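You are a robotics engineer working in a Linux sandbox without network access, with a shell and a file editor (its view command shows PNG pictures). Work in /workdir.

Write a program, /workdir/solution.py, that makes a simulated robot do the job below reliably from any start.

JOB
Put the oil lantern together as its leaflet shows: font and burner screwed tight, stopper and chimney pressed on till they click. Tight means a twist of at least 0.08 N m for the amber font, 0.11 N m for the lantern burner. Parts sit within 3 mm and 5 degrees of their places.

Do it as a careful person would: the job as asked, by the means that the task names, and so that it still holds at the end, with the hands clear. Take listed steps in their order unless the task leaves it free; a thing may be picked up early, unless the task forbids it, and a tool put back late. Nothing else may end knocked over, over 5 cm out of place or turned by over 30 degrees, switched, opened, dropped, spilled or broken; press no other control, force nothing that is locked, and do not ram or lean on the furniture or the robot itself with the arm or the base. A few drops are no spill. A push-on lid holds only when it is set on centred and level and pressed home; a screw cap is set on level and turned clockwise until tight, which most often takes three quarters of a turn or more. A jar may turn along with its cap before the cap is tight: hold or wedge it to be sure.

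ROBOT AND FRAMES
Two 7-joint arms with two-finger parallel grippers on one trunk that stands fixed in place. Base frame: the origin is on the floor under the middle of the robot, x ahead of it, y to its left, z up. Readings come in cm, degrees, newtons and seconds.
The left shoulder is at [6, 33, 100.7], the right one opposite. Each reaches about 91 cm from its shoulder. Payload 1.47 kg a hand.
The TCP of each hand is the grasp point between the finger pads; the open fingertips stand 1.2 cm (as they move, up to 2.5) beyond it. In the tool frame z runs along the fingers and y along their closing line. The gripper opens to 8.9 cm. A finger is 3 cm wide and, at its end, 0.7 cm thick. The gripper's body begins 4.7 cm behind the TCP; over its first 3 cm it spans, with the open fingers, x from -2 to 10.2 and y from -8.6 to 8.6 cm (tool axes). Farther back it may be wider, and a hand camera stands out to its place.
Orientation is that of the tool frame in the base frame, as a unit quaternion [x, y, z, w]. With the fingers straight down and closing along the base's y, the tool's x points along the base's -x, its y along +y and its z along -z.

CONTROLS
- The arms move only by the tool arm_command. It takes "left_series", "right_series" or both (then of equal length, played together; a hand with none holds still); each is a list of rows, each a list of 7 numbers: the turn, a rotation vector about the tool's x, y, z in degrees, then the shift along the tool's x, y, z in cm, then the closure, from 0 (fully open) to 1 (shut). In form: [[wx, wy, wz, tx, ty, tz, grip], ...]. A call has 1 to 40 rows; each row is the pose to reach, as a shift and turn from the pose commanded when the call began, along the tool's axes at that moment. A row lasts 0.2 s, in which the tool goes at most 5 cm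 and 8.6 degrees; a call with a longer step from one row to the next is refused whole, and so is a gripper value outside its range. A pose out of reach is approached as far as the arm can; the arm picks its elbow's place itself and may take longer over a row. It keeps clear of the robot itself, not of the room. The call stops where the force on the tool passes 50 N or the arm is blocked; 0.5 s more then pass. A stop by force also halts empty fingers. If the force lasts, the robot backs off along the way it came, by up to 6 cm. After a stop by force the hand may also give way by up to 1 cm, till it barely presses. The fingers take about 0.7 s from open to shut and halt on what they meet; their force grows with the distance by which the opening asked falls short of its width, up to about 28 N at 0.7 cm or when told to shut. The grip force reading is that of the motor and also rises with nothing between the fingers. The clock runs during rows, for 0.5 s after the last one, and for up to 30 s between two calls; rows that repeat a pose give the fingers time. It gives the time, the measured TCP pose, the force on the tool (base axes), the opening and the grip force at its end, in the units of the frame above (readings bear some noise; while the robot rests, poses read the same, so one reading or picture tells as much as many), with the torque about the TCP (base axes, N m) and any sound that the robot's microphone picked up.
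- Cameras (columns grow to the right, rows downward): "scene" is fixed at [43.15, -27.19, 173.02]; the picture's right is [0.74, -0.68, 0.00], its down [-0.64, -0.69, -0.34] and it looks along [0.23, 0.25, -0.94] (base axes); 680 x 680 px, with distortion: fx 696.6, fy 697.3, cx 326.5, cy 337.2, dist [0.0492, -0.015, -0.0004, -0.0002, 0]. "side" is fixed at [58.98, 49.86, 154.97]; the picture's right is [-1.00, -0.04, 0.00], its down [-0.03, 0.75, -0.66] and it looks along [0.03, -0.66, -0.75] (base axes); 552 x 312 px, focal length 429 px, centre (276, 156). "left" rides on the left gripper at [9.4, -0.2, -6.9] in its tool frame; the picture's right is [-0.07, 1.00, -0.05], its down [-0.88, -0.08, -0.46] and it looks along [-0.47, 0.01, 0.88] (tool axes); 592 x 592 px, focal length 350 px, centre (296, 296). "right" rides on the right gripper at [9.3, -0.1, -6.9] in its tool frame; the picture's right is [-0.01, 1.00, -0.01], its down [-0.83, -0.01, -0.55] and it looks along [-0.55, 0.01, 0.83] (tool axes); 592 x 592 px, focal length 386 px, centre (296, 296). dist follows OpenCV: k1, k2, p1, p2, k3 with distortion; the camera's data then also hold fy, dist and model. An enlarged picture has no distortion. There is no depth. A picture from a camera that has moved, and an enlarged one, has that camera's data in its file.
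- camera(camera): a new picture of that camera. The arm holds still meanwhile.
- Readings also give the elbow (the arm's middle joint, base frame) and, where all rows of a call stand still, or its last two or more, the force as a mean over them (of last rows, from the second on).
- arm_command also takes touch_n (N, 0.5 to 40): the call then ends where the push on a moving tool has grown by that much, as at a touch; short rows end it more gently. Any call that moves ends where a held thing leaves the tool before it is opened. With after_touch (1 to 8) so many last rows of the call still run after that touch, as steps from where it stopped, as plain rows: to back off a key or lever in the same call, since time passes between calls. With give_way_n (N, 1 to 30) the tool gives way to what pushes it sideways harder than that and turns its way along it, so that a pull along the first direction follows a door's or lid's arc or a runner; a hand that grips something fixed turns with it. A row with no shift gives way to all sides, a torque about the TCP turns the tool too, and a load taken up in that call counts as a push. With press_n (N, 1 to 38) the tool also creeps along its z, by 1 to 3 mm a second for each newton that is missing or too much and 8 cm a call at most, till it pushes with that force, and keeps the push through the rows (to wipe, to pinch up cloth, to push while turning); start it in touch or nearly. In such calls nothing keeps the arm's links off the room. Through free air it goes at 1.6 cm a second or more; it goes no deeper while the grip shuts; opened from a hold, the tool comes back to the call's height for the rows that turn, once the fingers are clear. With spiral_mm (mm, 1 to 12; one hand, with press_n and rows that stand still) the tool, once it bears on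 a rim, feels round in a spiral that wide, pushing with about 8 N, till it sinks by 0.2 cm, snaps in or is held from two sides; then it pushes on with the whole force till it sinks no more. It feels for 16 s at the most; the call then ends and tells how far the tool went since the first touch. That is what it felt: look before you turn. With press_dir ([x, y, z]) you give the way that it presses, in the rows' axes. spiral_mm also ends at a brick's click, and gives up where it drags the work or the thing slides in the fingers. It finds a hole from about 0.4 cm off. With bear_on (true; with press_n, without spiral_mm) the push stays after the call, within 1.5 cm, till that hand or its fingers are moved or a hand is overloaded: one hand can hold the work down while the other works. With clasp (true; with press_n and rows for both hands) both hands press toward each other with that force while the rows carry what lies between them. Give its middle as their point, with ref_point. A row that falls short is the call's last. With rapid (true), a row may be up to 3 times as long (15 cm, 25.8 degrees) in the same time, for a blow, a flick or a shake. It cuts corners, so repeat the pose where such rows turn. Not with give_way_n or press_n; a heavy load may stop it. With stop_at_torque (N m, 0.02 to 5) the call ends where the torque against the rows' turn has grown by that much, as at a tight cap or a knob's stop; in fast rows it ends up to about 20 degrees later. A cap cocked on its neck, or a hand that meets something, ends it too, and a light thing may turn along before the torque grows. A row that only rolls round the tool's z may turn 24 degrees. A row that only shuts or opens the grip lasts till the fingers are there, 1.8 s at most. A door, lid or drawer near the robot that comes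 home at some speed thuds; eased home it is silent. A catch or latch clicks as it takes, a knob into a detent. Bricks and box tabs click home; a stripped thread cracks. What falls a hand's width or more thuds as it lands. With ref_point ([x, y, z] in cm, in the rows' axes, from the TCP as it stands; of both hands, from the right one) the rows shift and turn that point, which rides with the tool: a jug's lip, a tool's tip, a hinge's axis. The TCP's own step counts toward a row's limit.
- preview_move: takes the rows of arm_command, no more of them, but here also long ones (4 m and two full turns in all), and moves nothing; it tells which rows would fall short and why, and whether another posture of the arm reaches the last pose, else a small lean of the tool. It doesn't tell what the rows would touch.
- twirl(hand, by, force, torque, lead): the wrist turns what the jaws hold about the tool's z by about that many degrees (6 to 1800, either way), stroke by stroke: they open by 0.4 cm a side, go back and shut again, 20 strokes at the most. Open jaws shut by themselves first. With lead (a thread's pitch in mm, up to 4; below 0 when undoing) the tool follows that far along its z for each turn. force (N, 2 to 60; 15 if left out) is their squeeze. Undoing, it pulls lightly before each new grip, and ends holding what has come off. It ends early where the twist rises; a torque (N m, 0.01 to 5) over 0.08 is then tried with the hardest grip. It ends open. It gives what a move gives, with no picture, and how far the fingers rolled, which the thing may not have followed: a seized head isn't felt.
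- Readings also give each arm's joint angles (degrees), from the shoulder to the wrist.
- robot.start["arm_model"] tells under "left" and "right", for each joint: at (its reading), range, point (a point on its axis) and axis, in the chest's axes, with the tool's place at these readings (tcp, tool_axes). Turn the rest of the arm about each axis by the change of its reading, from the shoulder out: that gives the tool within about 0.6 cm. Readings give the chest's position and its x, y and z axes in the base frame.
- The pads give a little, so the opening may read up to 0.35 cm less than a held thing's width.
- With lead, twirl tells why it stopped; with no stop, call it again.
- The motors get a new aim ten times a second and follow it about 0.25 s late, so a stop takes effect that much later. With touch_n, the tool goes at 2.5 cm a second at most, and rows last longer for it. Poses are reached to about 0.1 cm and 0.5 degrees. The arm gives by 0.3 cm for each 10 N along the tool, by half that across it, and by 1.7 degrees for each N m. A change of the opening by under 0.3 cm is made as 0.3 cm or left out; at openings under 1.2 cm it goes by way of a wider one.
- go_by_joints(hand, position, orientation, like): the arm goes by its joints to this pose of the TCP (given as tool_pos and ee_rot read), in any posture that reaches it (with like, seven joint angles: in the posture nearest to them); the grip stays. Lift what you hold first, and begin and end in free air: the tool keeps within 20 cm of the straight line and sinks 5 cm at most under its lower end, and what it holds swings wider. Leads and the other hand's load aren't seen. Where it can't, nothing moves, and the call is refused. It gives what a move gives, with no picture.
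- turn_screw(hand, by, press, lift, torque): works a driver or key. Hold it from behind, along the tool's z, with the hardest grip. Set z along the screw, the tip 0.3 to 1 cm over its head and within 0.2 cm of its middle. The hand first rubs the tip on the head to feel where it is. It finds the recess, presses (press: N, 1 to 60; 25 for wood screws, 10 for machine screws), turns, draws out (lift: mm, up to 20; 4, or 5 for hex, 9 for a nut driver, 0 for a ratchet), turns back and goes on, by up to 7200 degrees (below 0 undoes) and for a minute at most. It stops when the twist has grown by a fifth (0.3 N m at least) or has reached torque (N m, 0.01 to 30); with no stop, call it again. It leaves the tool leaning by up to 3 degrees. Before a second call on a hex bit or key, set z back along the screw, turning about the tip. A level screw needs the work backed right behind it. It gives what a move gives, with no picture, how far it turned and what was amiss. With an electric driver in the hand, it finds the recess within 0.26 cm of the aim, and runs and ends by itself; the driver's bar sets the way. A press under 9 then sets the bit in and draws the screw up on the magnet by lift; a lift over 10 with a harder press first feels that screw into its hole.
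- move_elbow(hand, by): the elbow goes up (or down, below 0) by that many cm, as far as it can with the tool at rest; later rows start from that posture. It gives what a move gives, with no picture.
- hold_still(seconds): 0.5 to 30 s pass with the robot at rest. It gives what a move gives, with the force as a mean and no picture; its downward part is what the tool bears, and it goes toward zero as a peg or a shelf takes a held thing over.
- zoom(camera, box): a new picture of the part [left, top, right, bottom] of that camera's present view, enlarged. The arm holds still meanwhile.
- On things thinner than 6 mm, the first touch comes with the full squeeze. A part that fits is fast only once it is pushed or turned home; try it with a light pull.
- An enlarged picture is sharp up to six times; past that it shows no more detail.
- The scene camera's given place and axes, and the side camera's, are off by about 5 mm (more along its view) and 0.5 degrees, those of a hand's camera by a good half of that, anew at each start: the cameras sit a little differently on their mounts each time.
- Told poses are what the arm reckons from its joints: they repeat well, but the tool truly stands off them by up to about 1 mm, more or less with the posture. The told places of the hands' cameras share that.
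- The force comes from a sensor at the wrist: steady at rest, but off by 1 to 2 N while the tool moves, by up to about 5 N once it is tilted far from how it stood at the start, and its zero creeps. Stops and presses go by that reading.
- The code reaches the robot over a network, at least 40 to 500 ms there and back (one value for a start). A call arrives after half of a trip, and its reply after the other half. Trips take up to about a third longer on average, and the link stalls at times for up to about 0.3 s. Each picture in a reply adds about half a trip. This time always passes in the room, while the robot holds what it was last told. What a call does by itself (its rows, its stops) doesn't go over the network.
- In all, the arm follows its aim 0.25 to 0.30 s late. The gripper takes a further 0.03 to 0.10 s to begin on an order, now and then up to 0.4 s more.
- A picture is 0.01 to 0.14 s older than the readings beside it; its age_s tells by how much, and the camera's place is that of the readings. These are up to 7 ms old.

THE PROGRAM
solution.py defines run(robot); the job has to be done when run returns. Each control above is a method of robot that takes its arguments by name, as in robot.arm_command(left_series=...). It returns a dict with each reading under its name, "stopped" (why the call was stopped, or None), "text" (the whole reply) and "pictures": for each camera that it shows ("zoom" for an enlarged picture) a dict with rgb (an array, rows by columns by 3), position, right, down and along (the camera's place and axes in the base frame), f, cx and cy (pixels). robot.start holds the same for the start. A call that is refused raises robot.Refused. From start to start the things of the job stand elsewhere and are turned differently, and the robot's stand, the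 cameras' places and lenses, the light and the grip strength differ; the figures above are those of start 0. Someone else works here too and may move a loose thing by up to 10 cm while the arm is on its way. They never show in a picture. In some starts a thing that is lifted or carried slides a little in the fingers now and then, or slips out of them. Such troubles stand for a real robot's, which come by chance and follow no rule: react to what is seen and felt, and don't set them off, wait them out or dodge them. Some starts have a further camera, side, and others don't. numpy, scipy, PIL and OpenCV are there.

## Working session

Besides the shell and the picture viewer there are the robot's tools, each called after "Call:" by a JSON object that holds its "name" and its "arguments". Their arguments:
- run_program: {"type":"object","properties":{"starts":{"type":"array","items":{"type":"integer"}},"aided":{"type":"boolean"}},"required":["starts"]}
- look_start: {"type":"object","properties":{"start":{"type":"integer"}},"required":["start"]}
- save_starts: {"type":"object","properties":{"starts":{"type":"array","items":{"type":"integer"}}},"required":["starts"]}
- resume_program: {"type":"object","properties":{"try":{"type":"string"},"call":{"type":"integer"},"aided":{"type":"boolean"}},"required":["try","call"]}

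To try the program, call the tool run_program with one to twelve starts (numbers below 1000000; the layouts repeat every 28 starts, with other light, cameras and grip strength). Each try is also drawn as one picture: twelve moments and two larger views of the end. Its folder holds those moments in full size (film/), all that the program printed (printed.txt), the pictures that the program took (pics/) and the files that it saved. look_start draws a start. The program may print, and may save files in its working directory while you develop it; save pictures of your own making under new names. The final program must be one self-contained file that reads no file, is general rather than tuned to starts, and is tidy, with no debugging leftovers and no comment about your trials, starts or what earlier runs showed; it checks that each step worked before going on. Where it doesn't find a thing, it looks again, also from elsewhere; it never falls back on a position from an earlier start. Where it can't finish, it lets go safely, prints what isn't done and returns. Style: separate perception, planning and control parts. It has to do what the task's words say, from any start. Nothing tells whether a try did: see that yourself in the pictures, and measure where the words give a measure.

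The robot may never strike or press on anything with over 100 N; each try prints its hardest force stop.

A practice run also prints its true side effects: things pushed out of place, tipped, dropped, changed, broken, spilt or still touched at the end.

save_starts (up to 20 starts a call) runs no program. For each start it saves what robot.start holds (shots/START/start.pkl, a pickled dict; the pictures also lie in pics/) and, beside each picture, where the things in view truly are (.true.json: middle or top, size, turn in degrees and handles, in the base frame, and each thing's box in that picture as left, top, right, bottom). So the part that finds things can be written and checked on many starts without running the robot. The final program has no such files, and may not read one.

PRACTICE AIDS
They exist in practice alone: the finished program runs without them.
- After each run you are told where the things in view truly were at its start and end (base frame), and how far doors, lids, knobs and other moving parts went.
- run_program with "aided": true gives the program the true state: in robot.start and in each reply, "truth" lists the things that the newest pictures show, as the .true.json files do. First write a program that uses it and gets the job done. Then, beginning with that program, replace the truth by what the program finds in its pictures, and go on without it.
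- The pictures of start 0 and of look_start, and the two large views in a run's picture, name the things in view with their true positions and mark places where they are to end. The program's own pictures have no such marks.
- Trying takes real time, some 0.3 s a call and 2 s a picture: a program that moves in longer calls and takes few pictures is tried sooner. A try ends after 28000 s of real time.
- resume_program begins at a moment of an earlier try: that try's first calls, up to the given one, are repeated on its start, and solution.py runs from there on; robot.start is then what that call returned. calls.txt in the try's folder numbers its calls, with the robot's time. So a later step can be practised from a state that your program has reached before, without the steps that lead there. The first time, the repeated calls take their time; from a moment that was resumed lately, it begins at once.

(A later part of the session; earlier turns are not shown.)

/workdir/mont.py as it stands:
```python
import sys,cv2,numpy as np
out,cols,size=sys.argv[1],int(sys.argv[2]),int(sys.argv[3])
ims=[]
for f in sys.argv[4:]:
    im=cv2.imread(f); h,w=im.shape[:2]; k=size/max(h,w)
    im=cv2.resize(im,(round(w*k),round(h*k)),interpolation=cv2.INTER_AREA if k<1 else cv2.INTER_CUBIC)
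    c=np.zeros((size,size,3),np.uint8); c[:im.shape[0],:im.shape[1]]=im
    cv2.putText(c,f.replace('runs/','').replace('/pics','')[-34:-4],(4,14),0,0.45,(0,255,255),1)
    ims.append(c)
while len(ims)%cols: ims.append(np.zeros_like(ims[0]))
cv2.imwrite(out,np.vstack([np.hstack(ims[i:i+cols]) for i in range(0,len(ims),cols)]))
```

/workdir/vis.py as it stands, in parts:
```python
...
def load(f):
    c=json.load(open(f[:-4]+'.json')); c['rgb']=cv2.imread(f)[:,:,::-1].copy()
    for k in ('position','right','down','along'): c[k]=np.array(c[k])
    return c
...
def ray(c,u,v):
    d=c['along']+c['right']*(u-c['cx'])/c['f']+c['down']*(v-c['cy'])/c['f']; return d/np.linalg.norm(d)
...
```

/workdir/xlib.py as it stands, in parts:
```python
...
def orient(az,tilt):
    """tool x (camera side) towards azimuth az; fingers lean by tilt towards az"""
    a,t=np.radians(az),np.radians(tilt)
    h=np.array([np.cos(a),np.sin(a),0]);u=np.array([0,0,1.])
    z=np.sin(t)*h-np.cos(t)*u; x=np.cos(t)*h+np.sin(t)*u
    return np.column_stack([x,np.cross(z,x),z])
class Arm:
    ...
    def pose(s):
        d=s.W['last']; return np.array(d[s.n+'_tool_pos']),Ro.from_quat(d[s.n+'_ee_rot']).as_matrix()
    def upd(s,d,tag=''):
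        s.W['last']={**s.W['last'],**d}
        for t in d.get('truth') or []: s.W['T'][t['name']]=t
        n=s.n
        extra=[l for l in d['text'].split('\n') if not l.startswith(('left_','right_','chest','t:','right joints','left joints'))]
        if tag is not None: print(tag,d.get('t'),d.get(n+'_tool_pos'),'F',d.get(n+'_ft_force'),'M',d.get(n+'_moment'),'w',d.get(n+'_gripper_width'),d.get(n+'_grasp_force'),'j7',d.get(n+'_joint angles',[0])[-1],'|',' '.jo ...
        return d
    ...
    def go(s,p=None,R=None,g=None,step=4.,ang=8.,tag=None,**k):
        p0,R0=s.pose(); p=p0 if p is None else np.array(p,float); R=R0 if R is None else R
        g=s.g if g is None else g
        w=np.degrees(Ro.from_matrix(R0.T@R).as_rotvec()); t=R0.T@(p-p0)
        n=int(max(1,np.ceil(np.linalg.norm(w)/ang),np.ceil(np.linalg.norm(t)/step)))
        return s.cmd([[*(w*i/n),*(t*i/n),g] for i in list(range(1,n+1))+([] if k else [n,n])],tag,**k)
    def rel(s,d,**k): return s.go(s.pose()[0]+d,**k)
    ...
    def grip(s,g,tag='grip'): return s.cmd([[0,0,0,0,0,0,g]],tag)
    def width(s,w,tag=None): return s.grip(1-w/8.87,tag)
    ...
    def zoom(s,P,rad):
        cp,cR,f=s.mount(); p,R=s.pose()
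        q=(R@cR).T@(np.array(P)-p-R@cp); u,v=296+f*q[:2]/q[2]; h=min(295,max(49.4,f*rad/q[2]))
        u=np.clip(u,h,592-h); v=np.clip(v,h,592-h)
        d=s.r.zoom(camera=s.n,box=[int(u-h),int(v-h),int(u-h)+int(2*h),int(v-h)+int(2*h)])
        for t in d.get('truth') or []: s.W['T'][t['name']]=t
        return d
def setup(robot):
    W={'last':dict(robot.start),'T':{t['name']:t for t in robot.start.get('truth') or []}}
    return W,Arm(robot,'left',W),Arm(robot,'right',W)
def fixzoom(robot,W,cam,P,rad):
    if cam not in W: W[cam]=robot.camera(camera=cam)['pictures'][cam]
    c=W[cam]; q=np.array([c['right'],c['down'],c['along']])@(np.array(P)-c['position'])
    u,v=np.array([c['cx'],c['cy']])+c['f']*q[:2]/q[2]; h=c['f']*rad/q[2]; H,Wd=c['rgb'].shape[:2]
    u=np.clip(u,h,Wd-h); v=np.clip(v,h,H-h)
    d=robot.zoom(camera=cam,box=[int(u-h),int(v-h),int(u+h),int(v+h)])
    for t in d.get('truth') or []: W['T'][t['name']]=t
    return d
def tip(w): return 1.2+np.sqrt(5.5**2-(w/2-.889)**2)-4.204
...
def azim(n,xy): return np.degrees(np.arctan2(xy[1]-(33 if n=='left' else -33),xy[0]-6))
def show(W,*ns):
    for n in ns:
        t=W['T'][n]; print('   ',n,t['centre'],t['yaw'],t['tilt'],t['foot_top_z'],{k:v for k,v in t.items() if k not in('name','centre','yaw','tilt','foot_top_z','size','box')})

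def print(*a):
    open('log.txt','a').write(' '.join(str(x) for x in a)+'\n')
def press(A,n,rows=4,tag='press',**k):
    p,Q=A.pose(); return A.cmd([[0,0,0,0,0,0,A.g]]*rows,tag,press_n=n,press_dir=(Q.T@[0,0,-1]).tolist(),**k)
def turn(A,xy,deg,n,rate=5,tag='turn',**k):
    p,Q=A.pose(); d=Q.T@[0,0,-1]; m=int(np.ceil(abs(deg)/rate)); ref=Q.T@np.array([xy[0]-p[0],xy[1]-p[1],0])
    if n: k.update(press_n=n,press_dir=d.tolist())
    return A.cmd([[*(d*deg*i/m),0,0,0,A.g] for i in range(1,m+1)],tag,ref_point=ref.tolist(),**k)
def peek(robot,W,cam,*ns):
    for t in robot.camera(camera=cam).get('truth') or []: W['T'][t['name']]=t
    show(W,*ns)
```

```bash
cd /workdir
sed -n 44,50p runs/007_start19/calls.txt
python3 -c "
from vis import *
c=load('runs/003_start19/pics/005_zoom.png')
def hit(u,v,z):
    d=ray(c,u,v); return (c['position']+d*(z-c['position'][2])/d[2])[:2]
a=hit(334,268,73.16+7.05*1.032); b=hit(312,441,73.16+5.72*1.032); print(a,b,np.linalg.norm(a-b)/1.032,np.degrees(np.arctan2(*(b-a)[::-1])))
import pickle
from scipy.spatial.transform import Rotation as Ro
A=[]
for s in range(28):
    st=pickle.load(open(f'shots/{s}/start.pkl','rb'))
    for n in ('left','right'):
        c=st['pictures'][n]; R=Ro.from_quat(st[n+'_ee_rot']).as_matrix(); A.append([*(R.T@(c['position']-st[n+'_tool_pos'])),*(R.T@c['along']),(R.T@c['right'])[0],c['f'],'dist' in c,c['rgb'].shape[0],st[n+'_gripper_width'],'side' in st['pictures'],'dist' in st['pictures']['scene']])
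np.set_printoptions(precision=2,suppress=True,linewidth=150); A=np.array(A,float); print(A.min(0),A.max(0),A.mean(0),sep='\n')
"
cat > e1.py <<'E'
def run(robot):
    W,L,R=setup(robot); T=W['T']; s=1.032
    z=73.16
    C=lambda n:np.array(T[n]['centre'])
    R.grip(1); R.rel([0,0,.55],tag='lift'); p,Q=R.pose(); turn(R,p[:2],80,0,rate=8); R.rel([0,0,-.8],step=.1,touch_n=6,tag='down'); R.grip(.45); R.rel([0,0,6])
    peek(robot,W,'side','lantern foot','amber font'); peek(robot,W,'scene')
    f=C('amber font'); a=T['amber font']['yaw']; fill=f[:2]+3.0*s*np.array([np.cos(np.radians(a)),np.sin(np.radians(a))])
    R.zoom(f+[0,0,2],5)
    st=C('filler stopper'); az=azim('right',st); Q=orient(az,10); q=np.array([-.6,0,tip(1.4)])
    p=np.array([*st[:2],z+1.1*s+.3])-Q@q
    L.go([35,35,105])
    R.go(p+[0,0,16],Q,g=.62); R.go(p+[0,0,3],Q); R.zoom(st,2); R.go(p,Q,step=1,tag='at'); R.grip(1); R.zoom(st,2); R.rel([0,0,1.5],step=.3,tag='lift'); R.zoom(st+[0,0,1.5],2)
    R.rel([0,0,14]); zf=z+(3.8+5.72)*s
    Q=orient(a,10); p=np.array([*fill,zf+.3])-Q@q
    R.go(p+[0,0,5],Q); R.go(p+[0,0,1.2],Q);R.go(p+[0,0,1.2],Q,tag='over'); R.zoom([*fill,zf+.6],2.5); show(W,'filler stopper'); print(fill)
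    R.rel([0,0,-1.4],step=.08,touch_n=3,tag='down');R.zoom([*fill,zf+.6],2.5); print('goal',p)
    press(R,10,spiral_mm=3);R.zoom([*fill,zf+.6],2.5); show(W,'filler stopper','lantern foot')
    for n in (15,20,25): press(R,n); show(W,'filler stopper','lantern foot')
    R.zoom([*fill,zf+.6],2.5); R.width(2.4); R.rel([0,0,4]); R.zoom([*fill,zf+.6],2.5); show(W,'filler stopper','lantern foot')
E
cat xlib.py e1.py > solution.py
```

```text
44 105.8 s twirl
45 106.0 s camera
46 141.3 s twirl
47 141.4 s camera
48 153.4 s twirl
49 153.5 s camera
50 154.9 s arm_command
[75.10417242  3.82296389] [71.99560834  3.9965443 ] 3.0168668748055545 176.803955976982
[  8.32  -0.56  -7.03  -0.59  -0.07   0.81  -0.12 320.6    0.   592.     8.87   1.     1.  ]
[  9.45   0.6   -6.31  -0.44   0.06   0.9    0.1  398.4    0.   592.     8.9    1.     1.  ]
[  8.9   -0.    -6.65  -0.52  -0.     0.85  -0.01 359.95   0.   592.     8.88   1.     1.  ]
```

Call:
{"name": "resume_program", "arguments": {"try": "007_start19", "call": 47, "aided": true}}

```text
start 19: the program ran to its end; ended at 206 s after 35 calls; force stops 0; side effects: the hand isn't clear of oil plug; picture: runs/008_start19/film.png
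truly, at the start (base frame, cm): lantern foot middle [75.9, -15.7, 75.5], turned -116.0 degrees; shade ring middle [61.6, -11.8, 75.1], turned -102.0 degrees; round wick middle [63.3, 5.6, 75.4], turned -100.0 degrees; flame spreader middle [64.8, 2.9, 74.9], turned -88.0 degrees; opal shade middle [68.6, -31.5, 77.5], turned -90.0 degrees; amber font middle [75.3, 3.1, 76.8], turned 177.0 degrees; filler stopper middle [55.1, 14.1, 74.5], turned 32.0 degrees; lantern burner middle [58.4, 9.7, 76.3], turned -49.0 degrees; glass chimney middle [56.6, -25.9, 79.9], turned 175.0 degrees; burner holder middle [60.0, 8.5, 73.7], turned -49.0 degrees; red peg light middle [62.5, 17.7, 75.3], turned -174.0 degrees; yellow peg light middle [62.1, 21.0, 75.3], turned -174.0 degrees; red peg light middle [61.8, 24.4, 75.3], turned -174.0 degrees; blue peg light middle [66.2, 18.1, 75.3], turned -174.0 degrees
truly, at the end (base frame, cm): lantern foot middle [71.5, -18.7, 75.5], turned 158.0 degrees; shade ring middle [61.6, -11.8, 75.1], turned -102.0 degrees; round wick middle [63.2, 5.6, 75.4], turned -100.0 degrees; flame spreader middle [64.8, 3.0, 74.9], turned -88.0 degrees; opal shade middle [68.6, -31.5, 77.5], turned -90.0 degrees; amber font middle [71.5, -18.7, 80.8], turned 18.0 degrees; filler stopper middle [74.4, -17.7, 83.4], turned 7.0 degrees; lantern burner middle [58.4, 9.7, 76.3], turned -49.0 degrees; glass chimney middle [56.6, -25.9, 79.9], turned 175.0 degrees; lantern leaflet middle [97.0, -7.8, 86.5], turned -97.0 degrees; burner holder middle [59.9, 8.5, 73.7], turned -49.0 degrees; blue peg light middle [66.2, 18.1, 75.3], turned -174.0 degrees; red peg light middle [62.5, 17.7, 75.3], turned -174.0 degrees; yellow peg light middle [61.1, 31.1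, 75.3], turned -174.0 degrees; blue peg light middle [61.5, 27.7, 75.3], turned -174.0 degrees; red peg light middle [61.8, 24.4, 75.3], turned -174.0 degrees
```

```bash
cd /workdir; ./lg; cat > mz <<'E'
#!/bin/bash
# mz cols size first count [run]
D=${5:-$(ls -d /workdir/runs/* | tail -1)}; Z=($(ls $D/pics/*zoom.png)); python3 /workdir/mont.py /workdir/v/a.png $1 $2 ${Z[@]:$3:$4}; echo ${#Z[@]} zooms
E
chmod +x mz; ./mz 5 360 0 10
```

```text
/workdir/runs/008_start19
82 205.4 s zoom
grip 142.8 [71.45, -18.91, 85.68] F [-0.8, -0.1, 0.2] M [0.01, -0.11, 0.0] w 3.36 27.4 j7 36.6 | 
lift 144.1 [71.4, -18.9, 85.81] F [-0.9, 0.0, -8.4] M [0.0, -0.13, -0.01] w 3.36 27.2 j7 36.7 | 
turn 146.8 [71.49, -18.89, 85.99] F [-0.8, -0.3, -7.9] M [0.02, -0.1, 0.0] w 3.36 28.1 j7 111.3 | 
down 149.1 [71.5, -18.84, 85.71] F [-5.3, -0.4, 1.1] M [-0.05, -0.07, -0.01] w 3.36 28.1 j7 111.3 | 
grip 150.6 [71.51, -18.85, 85.75] F [-0.9, 0.4, 0.1] M [-0.06, -0.13, 0.0] w 4.92 0.0 j7 111.3 | 
    lantern foot [71.5, -18.7, 75.5] 158.0 0 [73.2, 77.9] {}
    amber font [71.5, -18.7, 80.8] 18.0 0 [77.1, 84.4] {}
at 164.4 [55.23, 14.16, 77.1] F [-0.7, -0.1, 0.0] M [0.01, -0.1, -0.01] w 3.33 0.2 j7 6.6 | 
grip 165.7 [55.24, 14.16, 77.12] F [-0.6, 0.0, 0.2] M [-0.02, -0.1, -0.02] w 1.41 27.5 j7 6.6 | 
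lift 168.3 [55.26, 14.15, 78.68] F [-0.8, 0.2, -0.4] M [-0.02, -0.13, -0.02] w 1.41 28.2 j7 6.4 | 
over 176.1 [74.55, -17.72, 87.06] F [-0.5, 0.5, -0.1] M [-0.07, -0.07, -0.02] w 1.41 27.9 j7 -5.0 | 
    filler stopper [74.3, -17.7, 84.3] 7.0 1 [83.4, 85.1] {}
[ 74.44447097 -17.74328339]
down 179.6 [74.63, -17.77, 86.26] F [-0.5, -0.8, 0.8] M [-0.07, -0.14, 0.0] w 1.41 28.2 j7 -5.0 | stopped in row 13 (right hand): the force on the tool changed by as much as was asked; the commanded pose now lies on the row's line, as far along as the tool got
goal [ 74.59475965 -17.69445163  85.84371008]
press 197.1 [74.56, -17.77, 86.2] F [2.1, 1.6, 7.3] M [-0.01, -0.2, -0.02] w 1.41 28.1 j7 -4.4 | the right tool went since the first touch: [-0.08, 0.0, -0.02]
    filler stopper [74.4, -17.7, 83.5] 6.0 0 [82.6, 84.3] {}
    lantern foot [71.5, -18.7, 75.5] 158.0 0 [73.2, 77.9] {}
press 198.9 [74.59, -17.77, 86.1] F [-2.3, 0.0, 14.5] M [-0.05, 0.01, -0.01] w 1.41 28.3 j7 -5.1 | heard: snap
    filler stopper [74.4, -17.7, 83.4] 7.0 0 [82.5, 84.2] {}
    lantern foot [71.5, -18.7, 75.5] 158.0 0 [73.2, 77.9] {}
press 200.3 [74.59, -17.77, 86.09] F [-6.5, -0.8, 20.5] M [-0.11, 0.08, -0.02] w 1.41 27.9 j7 -5.1 | 
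    filler stopper [74.4, -17.7, 83.4] 7.0 0 [82.5, 84.2] {}
    lantern foot [71.5, -18.7, 75.5] 158.0 0 [73.2, 77.9] {}
press 201.8 [74.67, -17.72, 85.89] F [-5.1, -0.6, 20.1] M [-0.05, 0.03, -0.01] w 1.41 28.6 j7 -5.1 | 
    filler stopper [74.4, -17.7, 83.4] 7.0 0 [82.5, 84.2] {}
    lantern foot [71.5, -18.7, 75.5] 158.0 0 [73.2, 77.9] {}
    filler stopper [74.4, -17.7, 83.4] 7.0 0 [82.5, 84.2] {}
    lantern foot [71.5, -18.7, 75.5] 158.0 0 [73.2, 77.9] {}
9 zooms
```

View /workdir/v/a.png

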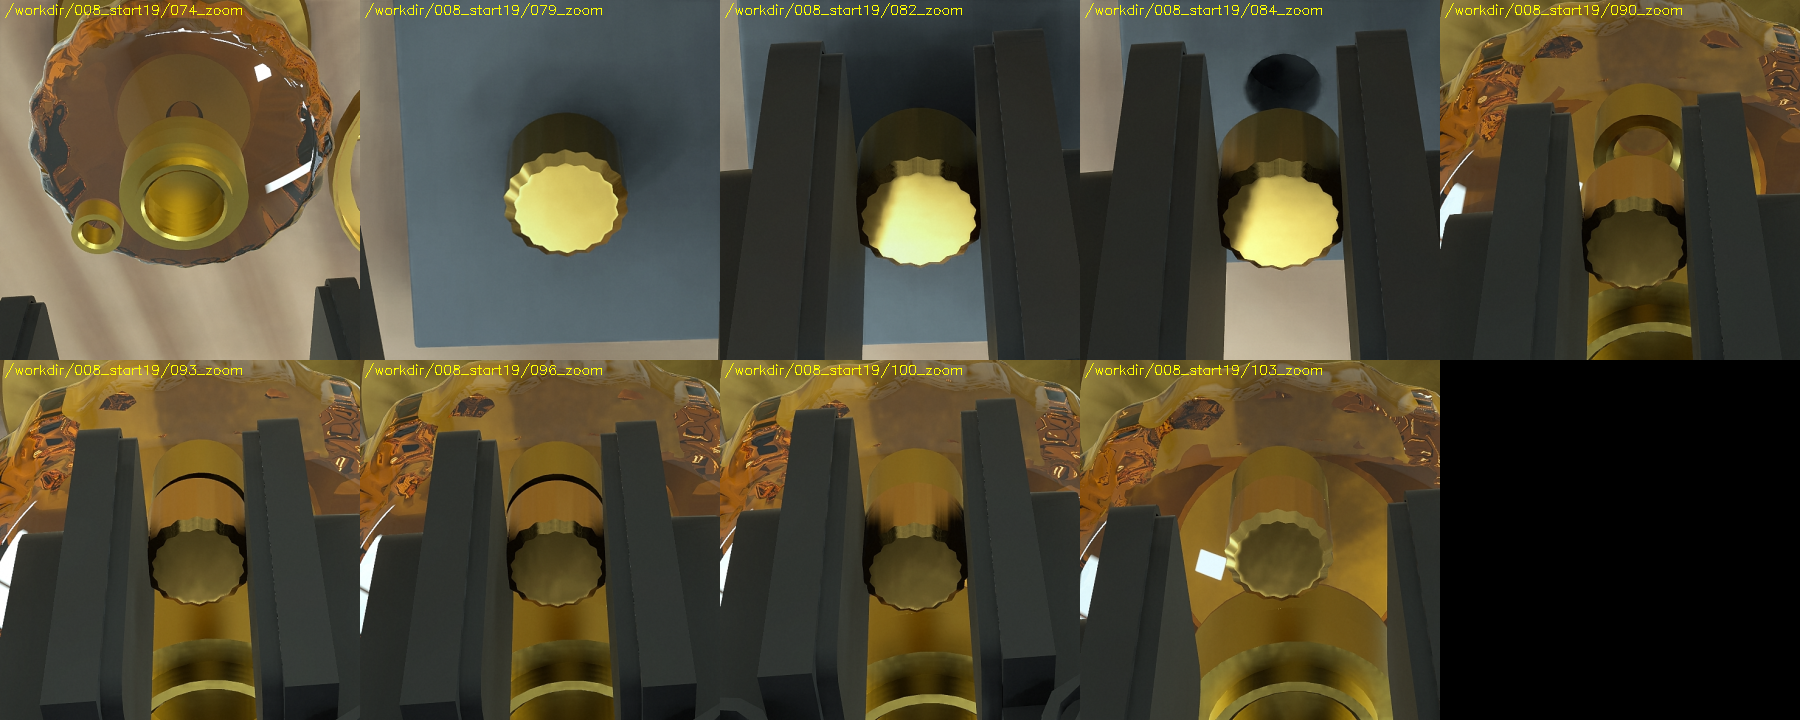

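```bash
cd /workdir
cat > e1.py <<'E'
def run(robot):
    W,L,R=setup(robot); T=W['T']; s=1.032
    z=73.16
    C=lambda n:np.array(T[n]['centre'])
    U=lambda a:np.array([np.cos(np.radians(a)),np.sin(np.radians(a)),0])
    R.rel([0,0,8]); peek(robot,W,'side'); peek(robot,W,'scene')
    site=C('lantern foot')[:2]+[0.03,-.1]
    rg=C('shade ring'); Q=orient(20,0); q=np.array([0,5.5*s,tip(.4)])
    p=np.array([*rg[:2],z+3.0*s])-Q@q
    R.go(p+[0,0,18],Q,g=.75); R.zoom(rg,7); R.go(p+[0,0,3],Q); R.zoom(rg,7); R.go(p+[0,0,.3],Q,step=1,tag='at'); R.rel([0,0,-.8],step=.05,touch_n=1.5,tag='ledge'); print(p); R.rel([0,0,.1],tag='up')
    R.grip(1); R.zoom(rg,7); R.rel([0,0,1.5],step=.3,tag='lift'); R.zoom(rg+[0,0,1.5],7); show(W,'shade ring'); R.upd(robot.hold_still(seconds=1),'weigh')
    R.rel([0,0,11]); zf=z+(3.8+6.68)*s
    p=np.array([*site,zf+3.0*s])-Q@q
    R.go(p+[0,0,1.5],Q); R.go(p+[0,0,1.],Q,tag='over'); R.zoom([*site,zf+.6],3); show(W,'shade ring')
    R.rel([0,0,-1.4],step=.05,touch_n=1.5,tag='down');R.zoom([*site,zf+.6],3); print('goal',p); show(W,'shade ring')
    R.width(1.6); R.rel([0,0,4]); R.zoom([*site,zf+.6],7); show(W,'shade ring','lantern foot')
    b=C('lantern burner'); Q=orient(azim('right',b),0); q=np.array([0,0,tip(4.9)]); p=np.array([*b[:2],z+3.1*s])-Q@q
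    R.go(p+[0,0,15],Q,g=.25); R.go(p+[0,0,4],Q); R.zoom(b,4); R.go(p,Q,step=1,tag='at'); R.grip(1); R.zoom(b,4); R.rel([0,0,1.5],step=.3,tag='lift'); R.zoom(b+[0,0,1.5],4)
    R.rel([0,0,14.5]); fixzoom(robot,W,'side',b+[0,0,15],6)
    zb=z+(3.8+7.05)*s; Q=orient(azim('right',site)+60,0); p=np.array([*site,zb+2.7*s])-Q@q
    R.go(p+[0,0,5],Q); R.go(p+[0,0,3],Q); R.zoom([*site,zb+3],4); R.go(p+[0,0,.5],Q,tag='over'); show(W,'lantern burner')
    R.rel([0,0,-1.4],step=.05,touch_n=3,tag='down');R.zoom([*site,zb+2],4); print('goal',p); show(W,'lantern burner')
    press(R,8); turn(R,R.pose()[0],120,8,rate=8,stop_at_torque=.1);show(W,'lantern burner')
    d=R.upd(robot.twirl(hand='right',by=1500,force=15,torque=.16,lead=1.5),'twirl'); peek(robot,W,'side','lantern foot','amber font','shade ring','lantern burner')
    R.rel([0,0,5]);R.zoom([*site,zb+3],4)
E
cat xlib.py e1.py > solution.py
```

```text
(no output)
```

Call:
{"name": "resume_program", "arguments": {"try": "008_start19", "call": 82, "aided": true}}

```text
start 19: the program ran to its end; ended at 330 s after 48 calls; force stops 0; side effects: none; picture: runs/009_start19/film.png
truly, at the start (base frame, cm): lantern foot middle [75.9, -15.7, 75.5], turned -116.0 degrees; shade ring middle [61.6, -11.8, 75.1], turned -102.0 degrees; round wick middle [63.3, 5.6, 75.4], turned -100.0 degrees; flame spreader middle [64.8, 2.9, 74.9], turned -88.0 degrees; opal shade middle [68.6, -31.5, 77.5], turned -90.0 degrees; amber font middle [75.3, 3.1, 76.8], turned 177.0 degrees; filler stopper middle [55.1, 14.1, 74.5], turned 32.0 degrees; lantern burner middle [58.4, 9.7, 76.3], turned -49.0 degrees; glass chimney middle [56.6, -25.9, 79.9], turned 175.0 degrees; burner holder middle [60.0, 8.5, 73.7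], turned -49.0 degrees; red peg light middle [62.5, 17.7, 75.3], turned -174.0 degrees; yellow peg light middle [62.1, 21.0, 75.3], turned -174.0 degrees; red peg light middle [61.8, 24.4, 75.3], turned -174.0 degrees; blue peg light middle [66.2, 18.1, 75.3], turned -174.0 degrees
truly, at the end (base frame, cm): lantern foot middle [71.5, -19.4, 75.5], turned 148.0 degrees; shade ring middle [71.5, -19.5, 86.0], turned -129.0 degrees; round wick middle [63.2, 5.6, 75.4], turned -100.0 degrees; flame spreader middle [64.8, 3.0, 74.9], turned -88.0 degrees; opal shade middle [68.6, -31.5, 77.5], turned -90.0 degrees; amber font middle [71.5, -19.4, 80.8], turned 9.0 degrees; filler stopper middle [74.6, -18.9, 83.4], turned -4.0 degrees; lantern burner middle [71.2, -19.6, 86.4], turned -59.0 degrees; glass chimney middle [56.6, -25.9, 79.9], turned 175.0 degrees; lantern leaflet middle [97.0, -7.8, 86.5], turned -97.0 degrees; burner holder middle [59.9, 8.5, 73.7], turned -49.0 degrees; yellow peg light middle [61.1, 31.1, 75.3], turned -174.0 degrees; blue peg light middle [61.5, 27.7, 75.3], turned -174.0 degrees; red peg light middle [61.8, 24.4, 75.3], turned -174.0 degrees; red peg light middle [64.9, 31.4, 75.3], turned -174.0 degrees; blue peg light middle [66.2, 18.1, 75.3], turned -174.0 degrees
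```

```bash
cd /workdir; ./lg | cut -c1-190; ./mz 5 360 0 15
```

```text
/workdir/runs/009_start19
130 330.0 s zoom
at 213.2 [59.65, -6.5, 79.03] F [-1.0, 0.2, 0.4] M [-0.04, -0.15, 0.0] w 2.4 0.0 j7 9.6 | 
ledge 217.0 [59.66, -6.5, 78.24] F [-1.1, 0.3, 0.2] M [-0.05, -0.16, 0.01] w 2.4 0.0 j7 9.7 | 
[59.65869367 -6.46630468 78.70867289]
up 218.3 [59.68, -6.52, 78.35] F [-1.0, 0.4, 0.2] M [-0.06, -0.16, 0.0] w 2.4 0.1 j7 9.6 | 
grip 219.6 [59.69, -6.53, 78.36] F [-0.8, 0.1, 0.3] M [-0.05, -0.18, 0.01] w 1.08 27.9 j7 9.6 | 
lift 221.9 [59.68, -6.5, 79.82] F [-1.0, -0.2, -0.7] M [0.06, -0.14, 0.0] w 1.08 28.1 j7 9.5 | 
    shade ring [61.4, -11.3, 76.5] -103.0 0 [74.6, 78.5] {}
weigh 223.8 [59.68, -6.5, 79.81] F [-0.9, -0.1, -0.9] M [0.04, -0.12, -0.01] w 1.08 27.9 j7 9.5 | 
over 228.7 [69.64, -13.55, 90.53] F [-1.1, 0.1, -1.0] M [0.03, -0.16, 0.0] w 1.08 27.8 j7 -1.3 | 
    shade ring [71.4, -18.3, 87.2] -103.0 0 [85.3, 89.2] {}
down 234.1 [69.67, -13.57, 89.65] F [-1.0, -0.1, 0.2] M [0.02, -0.17, 0.01] w 1.08 27.5 j7 -1.2 | stopped in row 23 (right hand): the force on the tool changed by as much as was asked; the c
goal [ 69.58869367 -13.56630468  89.52403289]
    shade ring [71.4, -18.3, 86.4] -103.0 0 [84.4, 88.3] {}
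    shade ring [71.4, -18.3, 86.2] -103.0 9 [83.2, 89.2] {}
    lantern foot [71.5, -18.8, 75.5] 159.0 0 [73.2, 77.9] {}
at 243.3 [58.38, 9.72, 78.62] F [-1.1, 0.0, -0.2] M [0.0, -0.18, 0.0] w 6.69 0.1 j7 4.8 | 
grip 245.1 [58.39, 9.75, 78.76] F [-1.3, -0.1, 1.9] M [-0.01, -0.16, 0.0] w 4.92 27.9 j7 4.7 | 
lift 247.4 [58.41, 9.7, 80.2] F [-1.2, 0.3, -1.1] M [-0.04, -0.18, 0.0] w 4.92 28.3 j7 4.6 | 
over 255.5 [71.53, -18.85, 89.94] F [-1.2, 0.4, -0.8] M [-0.06, -0.18, 0.0] w 4.92 27.9 j7 -55.8 | 
    lantern burner [71.5, -18.8, 87.5] -16.0 1 [84.7, 90.3] {}
down 258.8 [71.6, -18.87, 89.6] F [-1.2, 0.3, 0.4] M [-0.04, -0.16, 0.0] w 4.92 28.0 j7 -55.8 | stopped in row 13 (right hand): the force on the tool changed by as much as was asked; the com
goal [ 71.53       -18.9         89.41342963]
    lantern burner [71.6, -18.8, 87.2] -16.0 1 [84.4, 90.0] {}
press 260.5 [71.65, -18.86, 89.6] F [-2.3, -0.3, 7.2] M [-0.01, -0.03, 0.02] w 4.92 27.6 j7 -55.8 | 
turn 264.2 [71.66, -18.67, 89.6] F [-0.8, 1.4, 6.4] M [0.06, -0.17, 0.01] w 4.92 27.8 j7 57.4 | 
    lantern burner [71.6, -18.6, 87.2] -135.0 0 [84.4, 89.9] {}
twirl 328.1 [71.53, -19.29, 89.71] F [-1.0, 0.3, 0.0] M [-0.05, -0.16, 0.0] w 7.29 0.0 j7 161.3 | fingers rolled: 1010.0 strokes: 7
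    lantern foot [71.5, -19.4, 75.5] 148.0 0 [73.2, 77.9] {}
    amber font [71.5, -19.4, 80.8] 9.0 0 [77.1, 84.4] {}
    shade ring [71.5, -19.5, 86.0] -129.0 0 [84.1, 87.9] {}
    lantern burner [71.2, -19.6, 86.4] -59.0 0 [83.7, 89.2] {}
15 zooms
```

View /workdir/v/a.png

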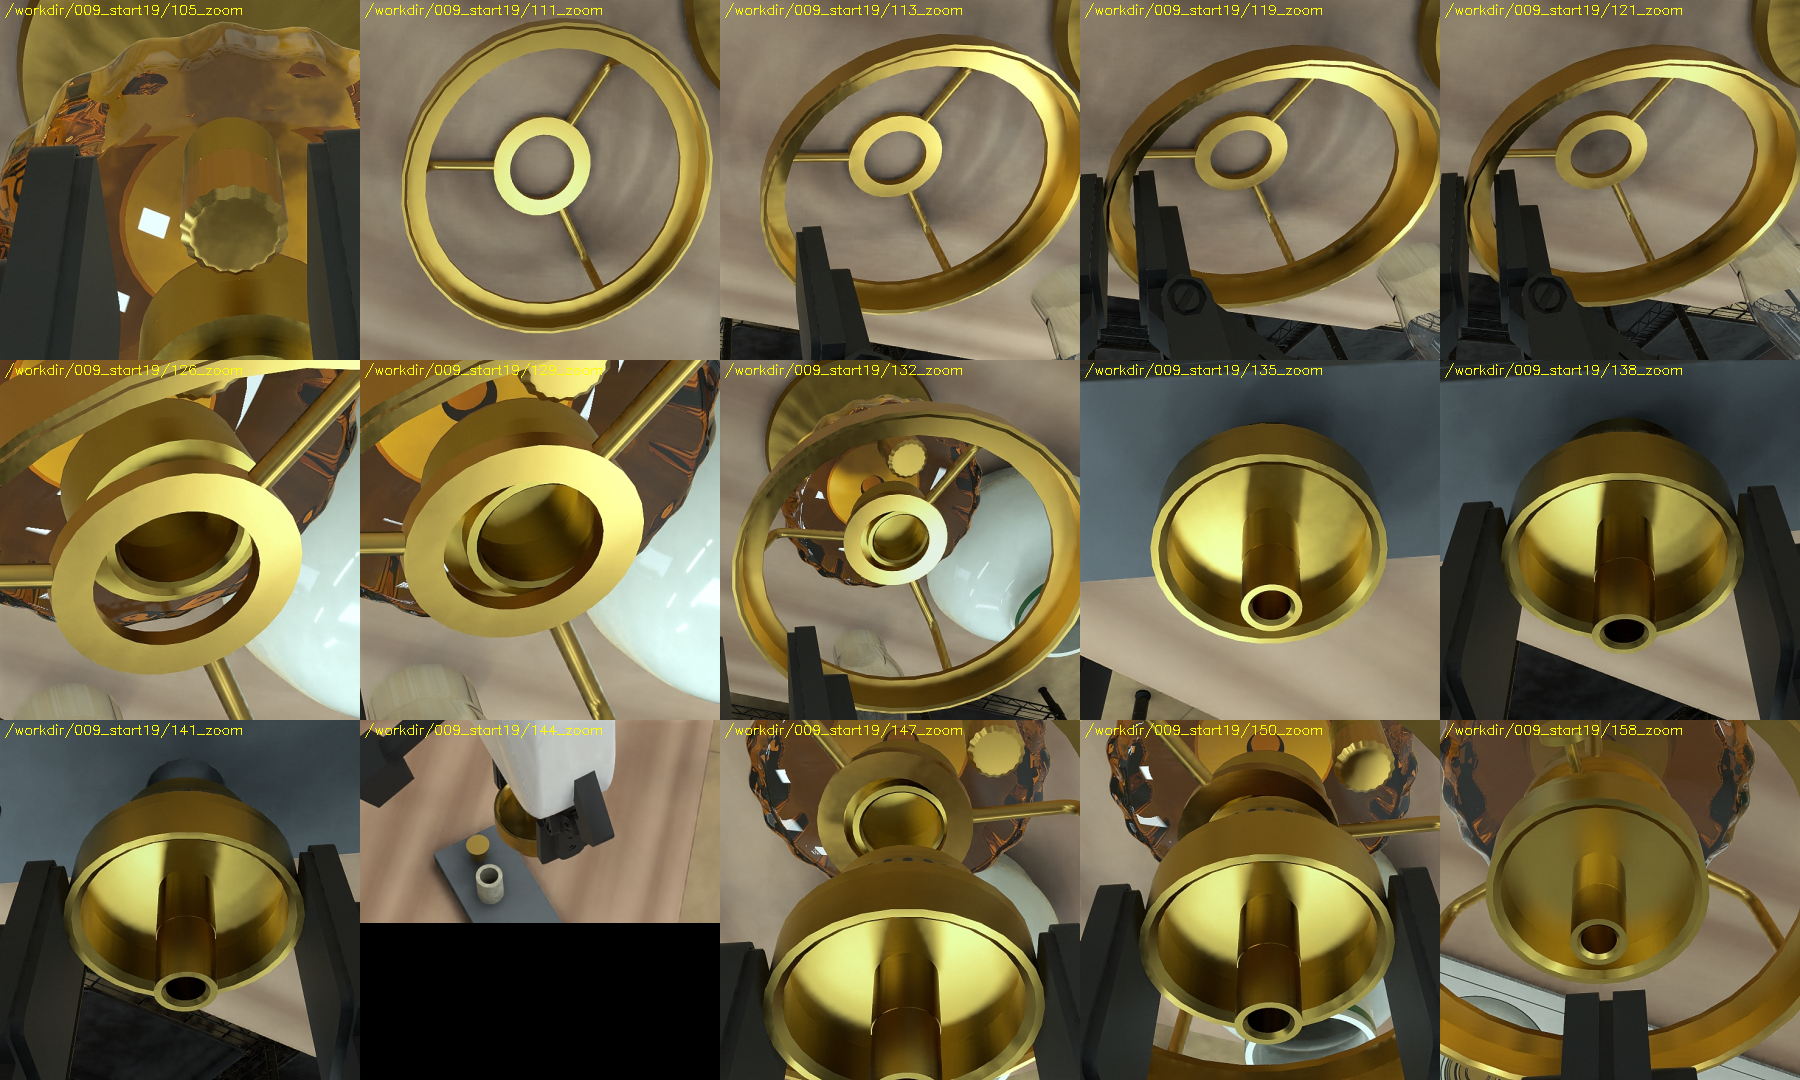

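```bash
cd /workdir
cat > e1.py <<'E'
def run(robot):
    W,L,R=setup(robot); T=W['T']; s=1.032
    z=73.16
    p,Q=R.pose(); Q=orient(azim('right',p)+120,0); R.go(p,orient(azim('right',p),0)); R.go(p,Q); R.go([71.55,-19.5,88.95],Q,step=1,tag='at'); R.grip(1)
    press(R,4,bear_on=True); m=0
    for i in range(40):
        d=turn(R,R.pose()[0],20 if m<.035 else 4,4 if m<.18 else 15,rate=5 if m<.035 else 2,bear_on=True,tag=None); m=d['right_moment'][2]
        print(d['right_joint angles'][-1],d['right_tool_pos'],d['right_ft_force'],m,[T[n]['yaw'] for n in ('lantern foot','amber font','shade ring','lantern burner') if n in T],T['lantern burner']['foot_top_z'],d.get('heard'))
        if m>.7: break
    R.grip(.25); R.rel([0,0,5]); peek(robot,W,'side','lantern foot','amber font','shade ring','lantern burner')
E
cat xlib.py e1.py > solution.py
```

```text
(no output)
```

Call:
{"name": "resume_program", "arguments": {"try": "009_start19", "call": 130, "aided": true}}

```text
start 19: the program ran to its end; ended at 344 s after 48 calls; force stops 0; side effects: the hand isn't clear of oil plug; picture: runs/010_start19/film.png
truly, at the start (base frame, cm): lantern foot middle [75.9, -15.7, 75.5], turned -116.0 degrees; shade ring middle [61.6, -11.8, 75.1], turned -102.0 degrees; round wick middle [63.3, 5.6, 75.4], turned -100.0 degrees; flame spreader middle [64.8, 2.9, 74.9], turned -88.0 degrees; opal shade middle [68.6, -31.5, 77.5], turned -90.0 degrees; amber font middle [75.3, 3.1, 76.8], turned 177.0 degrees; filler stopper middle [55.1, 14.1, 74.5], turned 32.0 degrees; lantern burner middle [58.4, 9.7, 76.3], turned -49.0 degrees; glass chimney middle [56.6, -25.9, 79.9], turned 175.0 degrees; burner holder middle [60.0, 8.5, 73.7], turned -49.0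 degrees; red peg light middle [62.5, 17.7, 75.3], turned -174.0 degrees; yellow peg light middle [62.1, 21.0, 75.3], turned -174.0 degrees; red peg light middle [61.8, 24.4, 75.3], turned -174.0 degrees; blue peg light middle [66.2, 18.1, 75.3], turned -174.0 degrees
truly, at the end (base frame, cm): lantern foot middle [71.5, -18.8, 75.5], turned 158.0 degrees; shade ring middle [62.6, -12.8, 75.1], turned -151.0 degrees; round wick middle [63.2, 5.6, 75.4], turned -100.0 degrees; flame spreader middle [64.8, 3.0, 74.9], turned -88.0 degrees; opal shade middle [68.6, -31.5, 77.5], turned -90.0 degrees; amber font middle [71.5, -18.8, 80.8], turned 20.0 degrees; filler stopper middle [74.4, -17.7, 83.4], turned 7.0 degrees; lantern burner middle [63.0, -10.3, 76.1], turned -5.0 degrees; glass chimney middle [56.6, -25.9, 79.9], turned 175.0 degrees; lantern leaflet middle [97.0, -7.8, 86.5], turned -97.0 degrees; burner holder middle [59.9, 8.5, 73.7], turned -49.0 degrees; blue peg light middle [66.2, 18.1, 75.3], turned -174.0 degrees; yellow peg light middle [61.1, 31.1, 75.3], turned -174.0 degrees; red peg light middle [62.5, 17.7, 75.3], turned -174.0 degrees; blue peg light middle [61.5, 27.7, 75.3], turned -174.0 degrees; red peg light middle [61.8, 24.4, 75.3], turned -174.0 degrees
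```

```bash
cd /workdir; ./lg | cut -c1-150
```

```text
/workdir/runs/010_start19
178 344.1 s camera
at 293.7 [71.49, -19.49, 88.93] F [-0.8, 0.3, -0.1] M [-0.04, -0.13, 0.0] w 0.0 21.6 j7 -112.9 | 
grip 294.6 [71.49, -19.49, 88.95] F [-0.9, 0.4, -0.1] M [-0.05, -0.14, 0.0] w 0.0 21.7 j7 -112.9 | 
press 296.0 [71.48, -19.45, 88.1] F [-1.3, 0.4, 0.0] M [-0.06, -0.19, -0.01] w 0.0 21.4 j7 -112.7 | 
-94.1 [71.46, -19.47, 87.11] [-0.9, 0.2, -0.1] 0.0 [159.0, 20.0, -151.0, -5.0] [71.9, 80.4] None
-75.2 [71.6, -19.49, 86.89] [0.3, 0.5, 3.5] 0.01 [159.0, 20.0, -151.0, -5.0] [71.9, 80.4] None
-56.4 [71.65, -19.56, 86.87] [-1.0, -0.8, 4.5] 0.02 [159.0, 20.0, -151.0, -5.0] [71.9, 80.4] None
-37.4 [71.6, -19.57, 86.88] [-0.3, -1.2, 3.6] 0.01 [159.0, 20.0, -151.0, -5.0] [71.9, 80.4] None
-19.0 [71.57, -19.58, 86.88] [-0.6, -0.3, 4.2] 0.01 [159.0, 20.0, -151.0, -5.0] [71.9, 80.4] None
-0.5 [71.54, -19.51, 86.87] [-2.7, 0.0, 3.8] 0.0 [159.0, 20.0, -151.0, -5.0] [71.9, 80.4] None
18.4 [71.56, -19.52, 86.88] [-0.8, 0.3, 3.9] 0.01 [159.0, 20.0, -151.0, -5.0] [71.9, 80.4] None
37.0 [71.55, -19.47, 86.88] [-1.7, 0.2, 3.7] 0.01 [159.0, 20.0, -151.0, -5.0] [71.9, 80.4] None
55.8 [71.6, -19.41, 86.9] [0.6, 1.4, 2.9] 0.01 [159.0, 20.0, -151.0, -5.0] [71.9, 80.4] None
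74.3 [71.58, -19.41, 86.9] [0.4, 1.2, 3.7] 0.01 [159.0, 20.0, -151.0, -5.0] [71.9, 80.4] None
93.2 [71.58, -19.43, 86.9] [1.1, 0.3, 3.2] 0.0 [159.0, 20.0, -151.0, -5.0] [71.9, 80.4] None
111.5 [71.57, -19.39, 86.9] [-2.2, 0.8, 3.9] 0.01 [159.0, 20.0, -151.0, -5.0] [71.9, 80.4] None
130.3 [71.58, -19.42, 86.9] [-1.6, 0.7, 4.3] 0.01 [159.0, 20.0, -151.0, -5.0] [71.9, 80.4] None
148.8 [71.64, -19.48, 86.88] [0.2, 0.9, 4.4] 0.02 [159.0, 20.0, -151.0, -5.0] [71.9, 80.4] None
168.0 [71.64, -19.51, 86.88] [0.0, 0.2, 3.8] 0.02 [159.0, 20.0, -151.0, -5.0] [71.9, 80.4] None
176.6 [71.54, -19.56, 86.91] [-1.3, -0.8, 3.5] 0.02 [159.0, 20.0, -151.0, -5.0] [71.9, 80.4] None
176.5 [71.49, -19.8, 86.89] [-1.2, -1.9, 4.5] -0.01 [158.0, 20.0, -151.0, -5.0] [71.9, 80.4] None
175.5 [71.44, -19.61, 86.88] [-2.2, -0.3, 3.8] -0.02 [158.0, 20.0, -151.0, -5.0] [71.9, 80.4] None
175.5 [71.44, -19.61, 86.88] [-1.2, -0.5, 3.5] -0.01 [158.0, 20.0, -151.0, -5.0] [71.9, 80.4] None
175.5 [71.44, -19.61, 86.88] [-1.3, -1.1, 4.2] 0.01 [158.0, 20.0, -151.0, -5.0] [71.9, 80.4] None
175.5 [71.44, -19.6, 86.88] [-1.3, -0.9, 4.1] 0.0 [158.0, 20.0, -151.0, -5.0] [71.9, 80.4] None
175.5 [71.44, -19.6, 86.88] [-1.2, -1.1, 4.1] 0.0 [158.0, 20.0, -151.0, -5.0] [71.9, 80.4] None
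175.5 [71.44, -19.6, 86.88] [-1.3, -0.9, 4.3] 0.0 [158.0, 20.0, -151.0, -5.0] [71.9, 80.4] None
175.5 [71.44, -19.6, 86.88] [-1.1, -1.1, 4.0] 0.0 [158.0, 20.0, -151.0, -5.0] [71.9, 80.4] None
175.5 [71.44, -19.6, 86.88] [-1.4, -0.9, 4.0] 0.0 [158.0, 20.0, -151.0, -5.0] [71.9, 80.4] None
175.5 [71.44, -19.6, 86.88] [-1.3, -1.0, 4.2] 0.0 [158.0, 20.0, -151.0, -5.0] [71.9, 80.4] None
175.5 [71.44, -19.6, 86.88] [-1.4, -1.0, 4.2] 0.0 [158.0, 20.0, -151.0, -5.0] [71.9, 80.4] None
175.5 [71.44, -19.6, 86.88] [-1.3, -0.9, 4.1] 0.01 [158.0, 20.0, -151.0, -5.0] [71.9, 80.4] None
175.5 [71.44, -19.6, 86.88] [-1.2, -0.8, 4.0] 0.0 [158.0, 20.0, -151.0, -5.0] [71.9, 80.4] None
175.5 [71.44, -19.6, 86.88] [-1.4, -0.8, 4.2] 0.0 [158.0, 20.0, -151.0, -5.0] [71.9, 80.4] None
175.5 [71.44, -19.6, 86.88] [-1.4, -0.9, 4.2] 0.0 [158.0, 20.0, -151.0, -5.0] [71.9, 80.4] None
175.5 [71.44, -19.6, 86.88] [-1.1, -0.9, 4.2] 0.0 [158.0, 20.0, -151.0, -5.0] [71.9, 80.4] None
175.5 [71.44, -19.6, 86.88] [-1.1, -1.1, 4.3] 0.0 [158.0, 20.0, -151.0, -5.0] [71.9, 80.4] None
175.5 [71.44, -19.6, 86.88] [-1.1, -0.8, 4.2] 0.0 [158.0, 20.0, -151.0, -5.0] [71.9, 80.4] None
175.5 [71.44, -19.6, 86.88] [-1.2, -0.9, 4.2] 0.0 [158.0, 20.0, -151.0, -5.0] [71.9, 80.4] None
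175.5 [71.44, -19.6, 86.88] [-1.2, -0.9, 4.4] 0.0 [158.0, 20.0, -151.0, -5.0] [71.9, 80.4] None
175.5 [71.44, -19.6, 86.88] [-1.2, -0.8, 4.2] 0.0 [158.0, 20.0, -151.0, -5.0] [71.9, 80.4] None
175.5 [71.44, -19.6, 86.88] [-1.1, -0.8, 4.1] -0.01 [158.0, 20.0, -151.0, -5.0] [71.9, 80.4] None
175.5 [71.44, -19.6, 86.88] [-1.0, -0.8, 4.1] 0.0 [158.0, 20.0, -151.0, -5.0] [71.9, 80.4] None
175.5 [71.44, -19.59, 86.88] [-1.2, -0.9, 4.2] 0.0 [158.0, 20.0, -151.0, -5.0] [71.9, 80.4] None
grip 343.0 [71.41, -19.42, 86.65] F [-1.2, 0.4, -0.3] M [-0.05, -0.18, 0.0] w 6.69 0.0 j7 175.5 | 
    lantern foot [71.5, -18.8, 75.5] 158.0 0 [73.2, 77.9] {}
    amber font [71.5, -18.8, 80.8] 20.0 0 [77.1, 84.4] {}
    shade ring [62.6, -12.8, 75.1] -151.0 0 [73.2, 77.0] {}
    lantern burner [63.0, -10.3, 76.1] -5.0 65 [71.9, 80.4] {}
```

```bash
cd /workdir
cat > e1.py <<'E'
def run(robot):
    W,L,R=setup(robot); T=W['T']; s=1.032
    z=73.16
    C=lambda n:np.array(T[n]['centre'])
    ALL=('lantern foot','amber font','shade ring','lantern burner')
    def align(n):
        peek(robot,W,'side'); peek(robot,W,'right'); d=C('amber font')-C(n); d[2]=0; R.rel(d,tag='align %s'%d)
    R.rel([0,0,8]); peek(robot,W,'side'); peek(robot,W,'scene')
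    site=C('lantern foot')[:2]+[0.03,-.1]
    rg=C('shade ring'); Q=orient(20,0); q=np.array([0,5.0*s,tip(1)])
    p=np.array([*rg[:2],z+2.2*s])-Q@q
    R.go(p+[0,0,18],Q,g=.72); R.go(p+[0,0,3],Q); R.go(p,Q,step=.3,touch_n=3,tag='at')
    R.grip(1); R.rel([0,0,1.5],step=.3,tag='lift'); R.zoom(rg+[0,0,1.5],7); show(W,'shade ring')
    R.rel([0,0,11]); zf=z+(3.8+6.68)*s
    p=np.array([*site,zf+2.2*s])-Q@q
    R.go(p+[0,0,1.5],Q); align('shade ring'); R.zoom([*site,zf+.6],3); show(W,'shade ring')
    R.rel([0,0,-1.8],step=.05,touch_n=1.5,tag='down');R.zoom([*site,zf+.6],3); print('goal',p); show(W,'shade ring')
    R.width(2.2); R.rel([0,0,4]); R.zoom([*site,zf+.6],7); show(W,'shade ring','lantern foot')
    b=C('lantern burner')+[.3,.26,0]*np.array([1,1,0])*0; Q=orient(azim('right',b),0); q=np.array([0,0,tip(4.9)]); p=np.array([*b[:2],z+3.1*s])-Q@q
    R.go(p+[0,0,15],Q,g=.25); R.go(p+[0,0,4],Q); R.go(p,Q,step=1,tag='at'); R.grip(1); R.rel([0,0,1.5],step=.3,tag='lift')
    R.rel([0,0,14.5])
    zb=z+(3.8+7.05)*s; Q=orient(azim('right',site)+130,0); p=np.array([*site,zb+2.7*s])-Q@q
    R.go(p+[0,0,5],Q); R.go(p+[0,0,.5],Q,tag='over'); show(W,'lantern burner')
    R.rel([0,0,-1.4],step=.05,touch_n=3,tag='down'); print('goal',p); show(W,'lantern burner')
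    tot=0
    for i in range(8):
        press(R,4,tag=None,bear_on=True); d=turn(R,R.pose()[0],270,4,rate=15,stop_at_torque=.05);show(W,'lantern burner','lantern foot')
        if d['stopped']: 
            break
        R.width(6); turn(R,R.pose()[0],-270,0,rate=22,tag=None); R.grip(1,None)
    j=d['right_joint angles'][-1]; R.width(6); turn(R,R.pose()[0],-(j+140),0,rate=22,tag=None); R.grip(1,None)
    press(R,4,bear_on=True); m=0
    for i in range(30):
        d=turn(R,R.pose()[0],4,4 if m<.18 else 18,rate=2,bear_on=True,tag=None); m=d['right_moment'][2]
        print(d['right_joint angles'][-1],d['right_ft_force'],m,[T[n]['yaw'] for n in ALL],T['lantern burner']['foot_top_z'],d.get('heard'))
        if m>.6: break
    R.rel([0,0,1.],tag='lift'); R.go([62.5,-13,R.pose()[0][2]],step=1); R.rel([0,0,-1.4],step=.1,touch_n=6,tag='down')
    R.grip(.25); R.rel([0,0,5]); peek(robot,W,'side',*ALL)
E
cat xlib.py e1.py > solution.py
```

```text
(no output)
```

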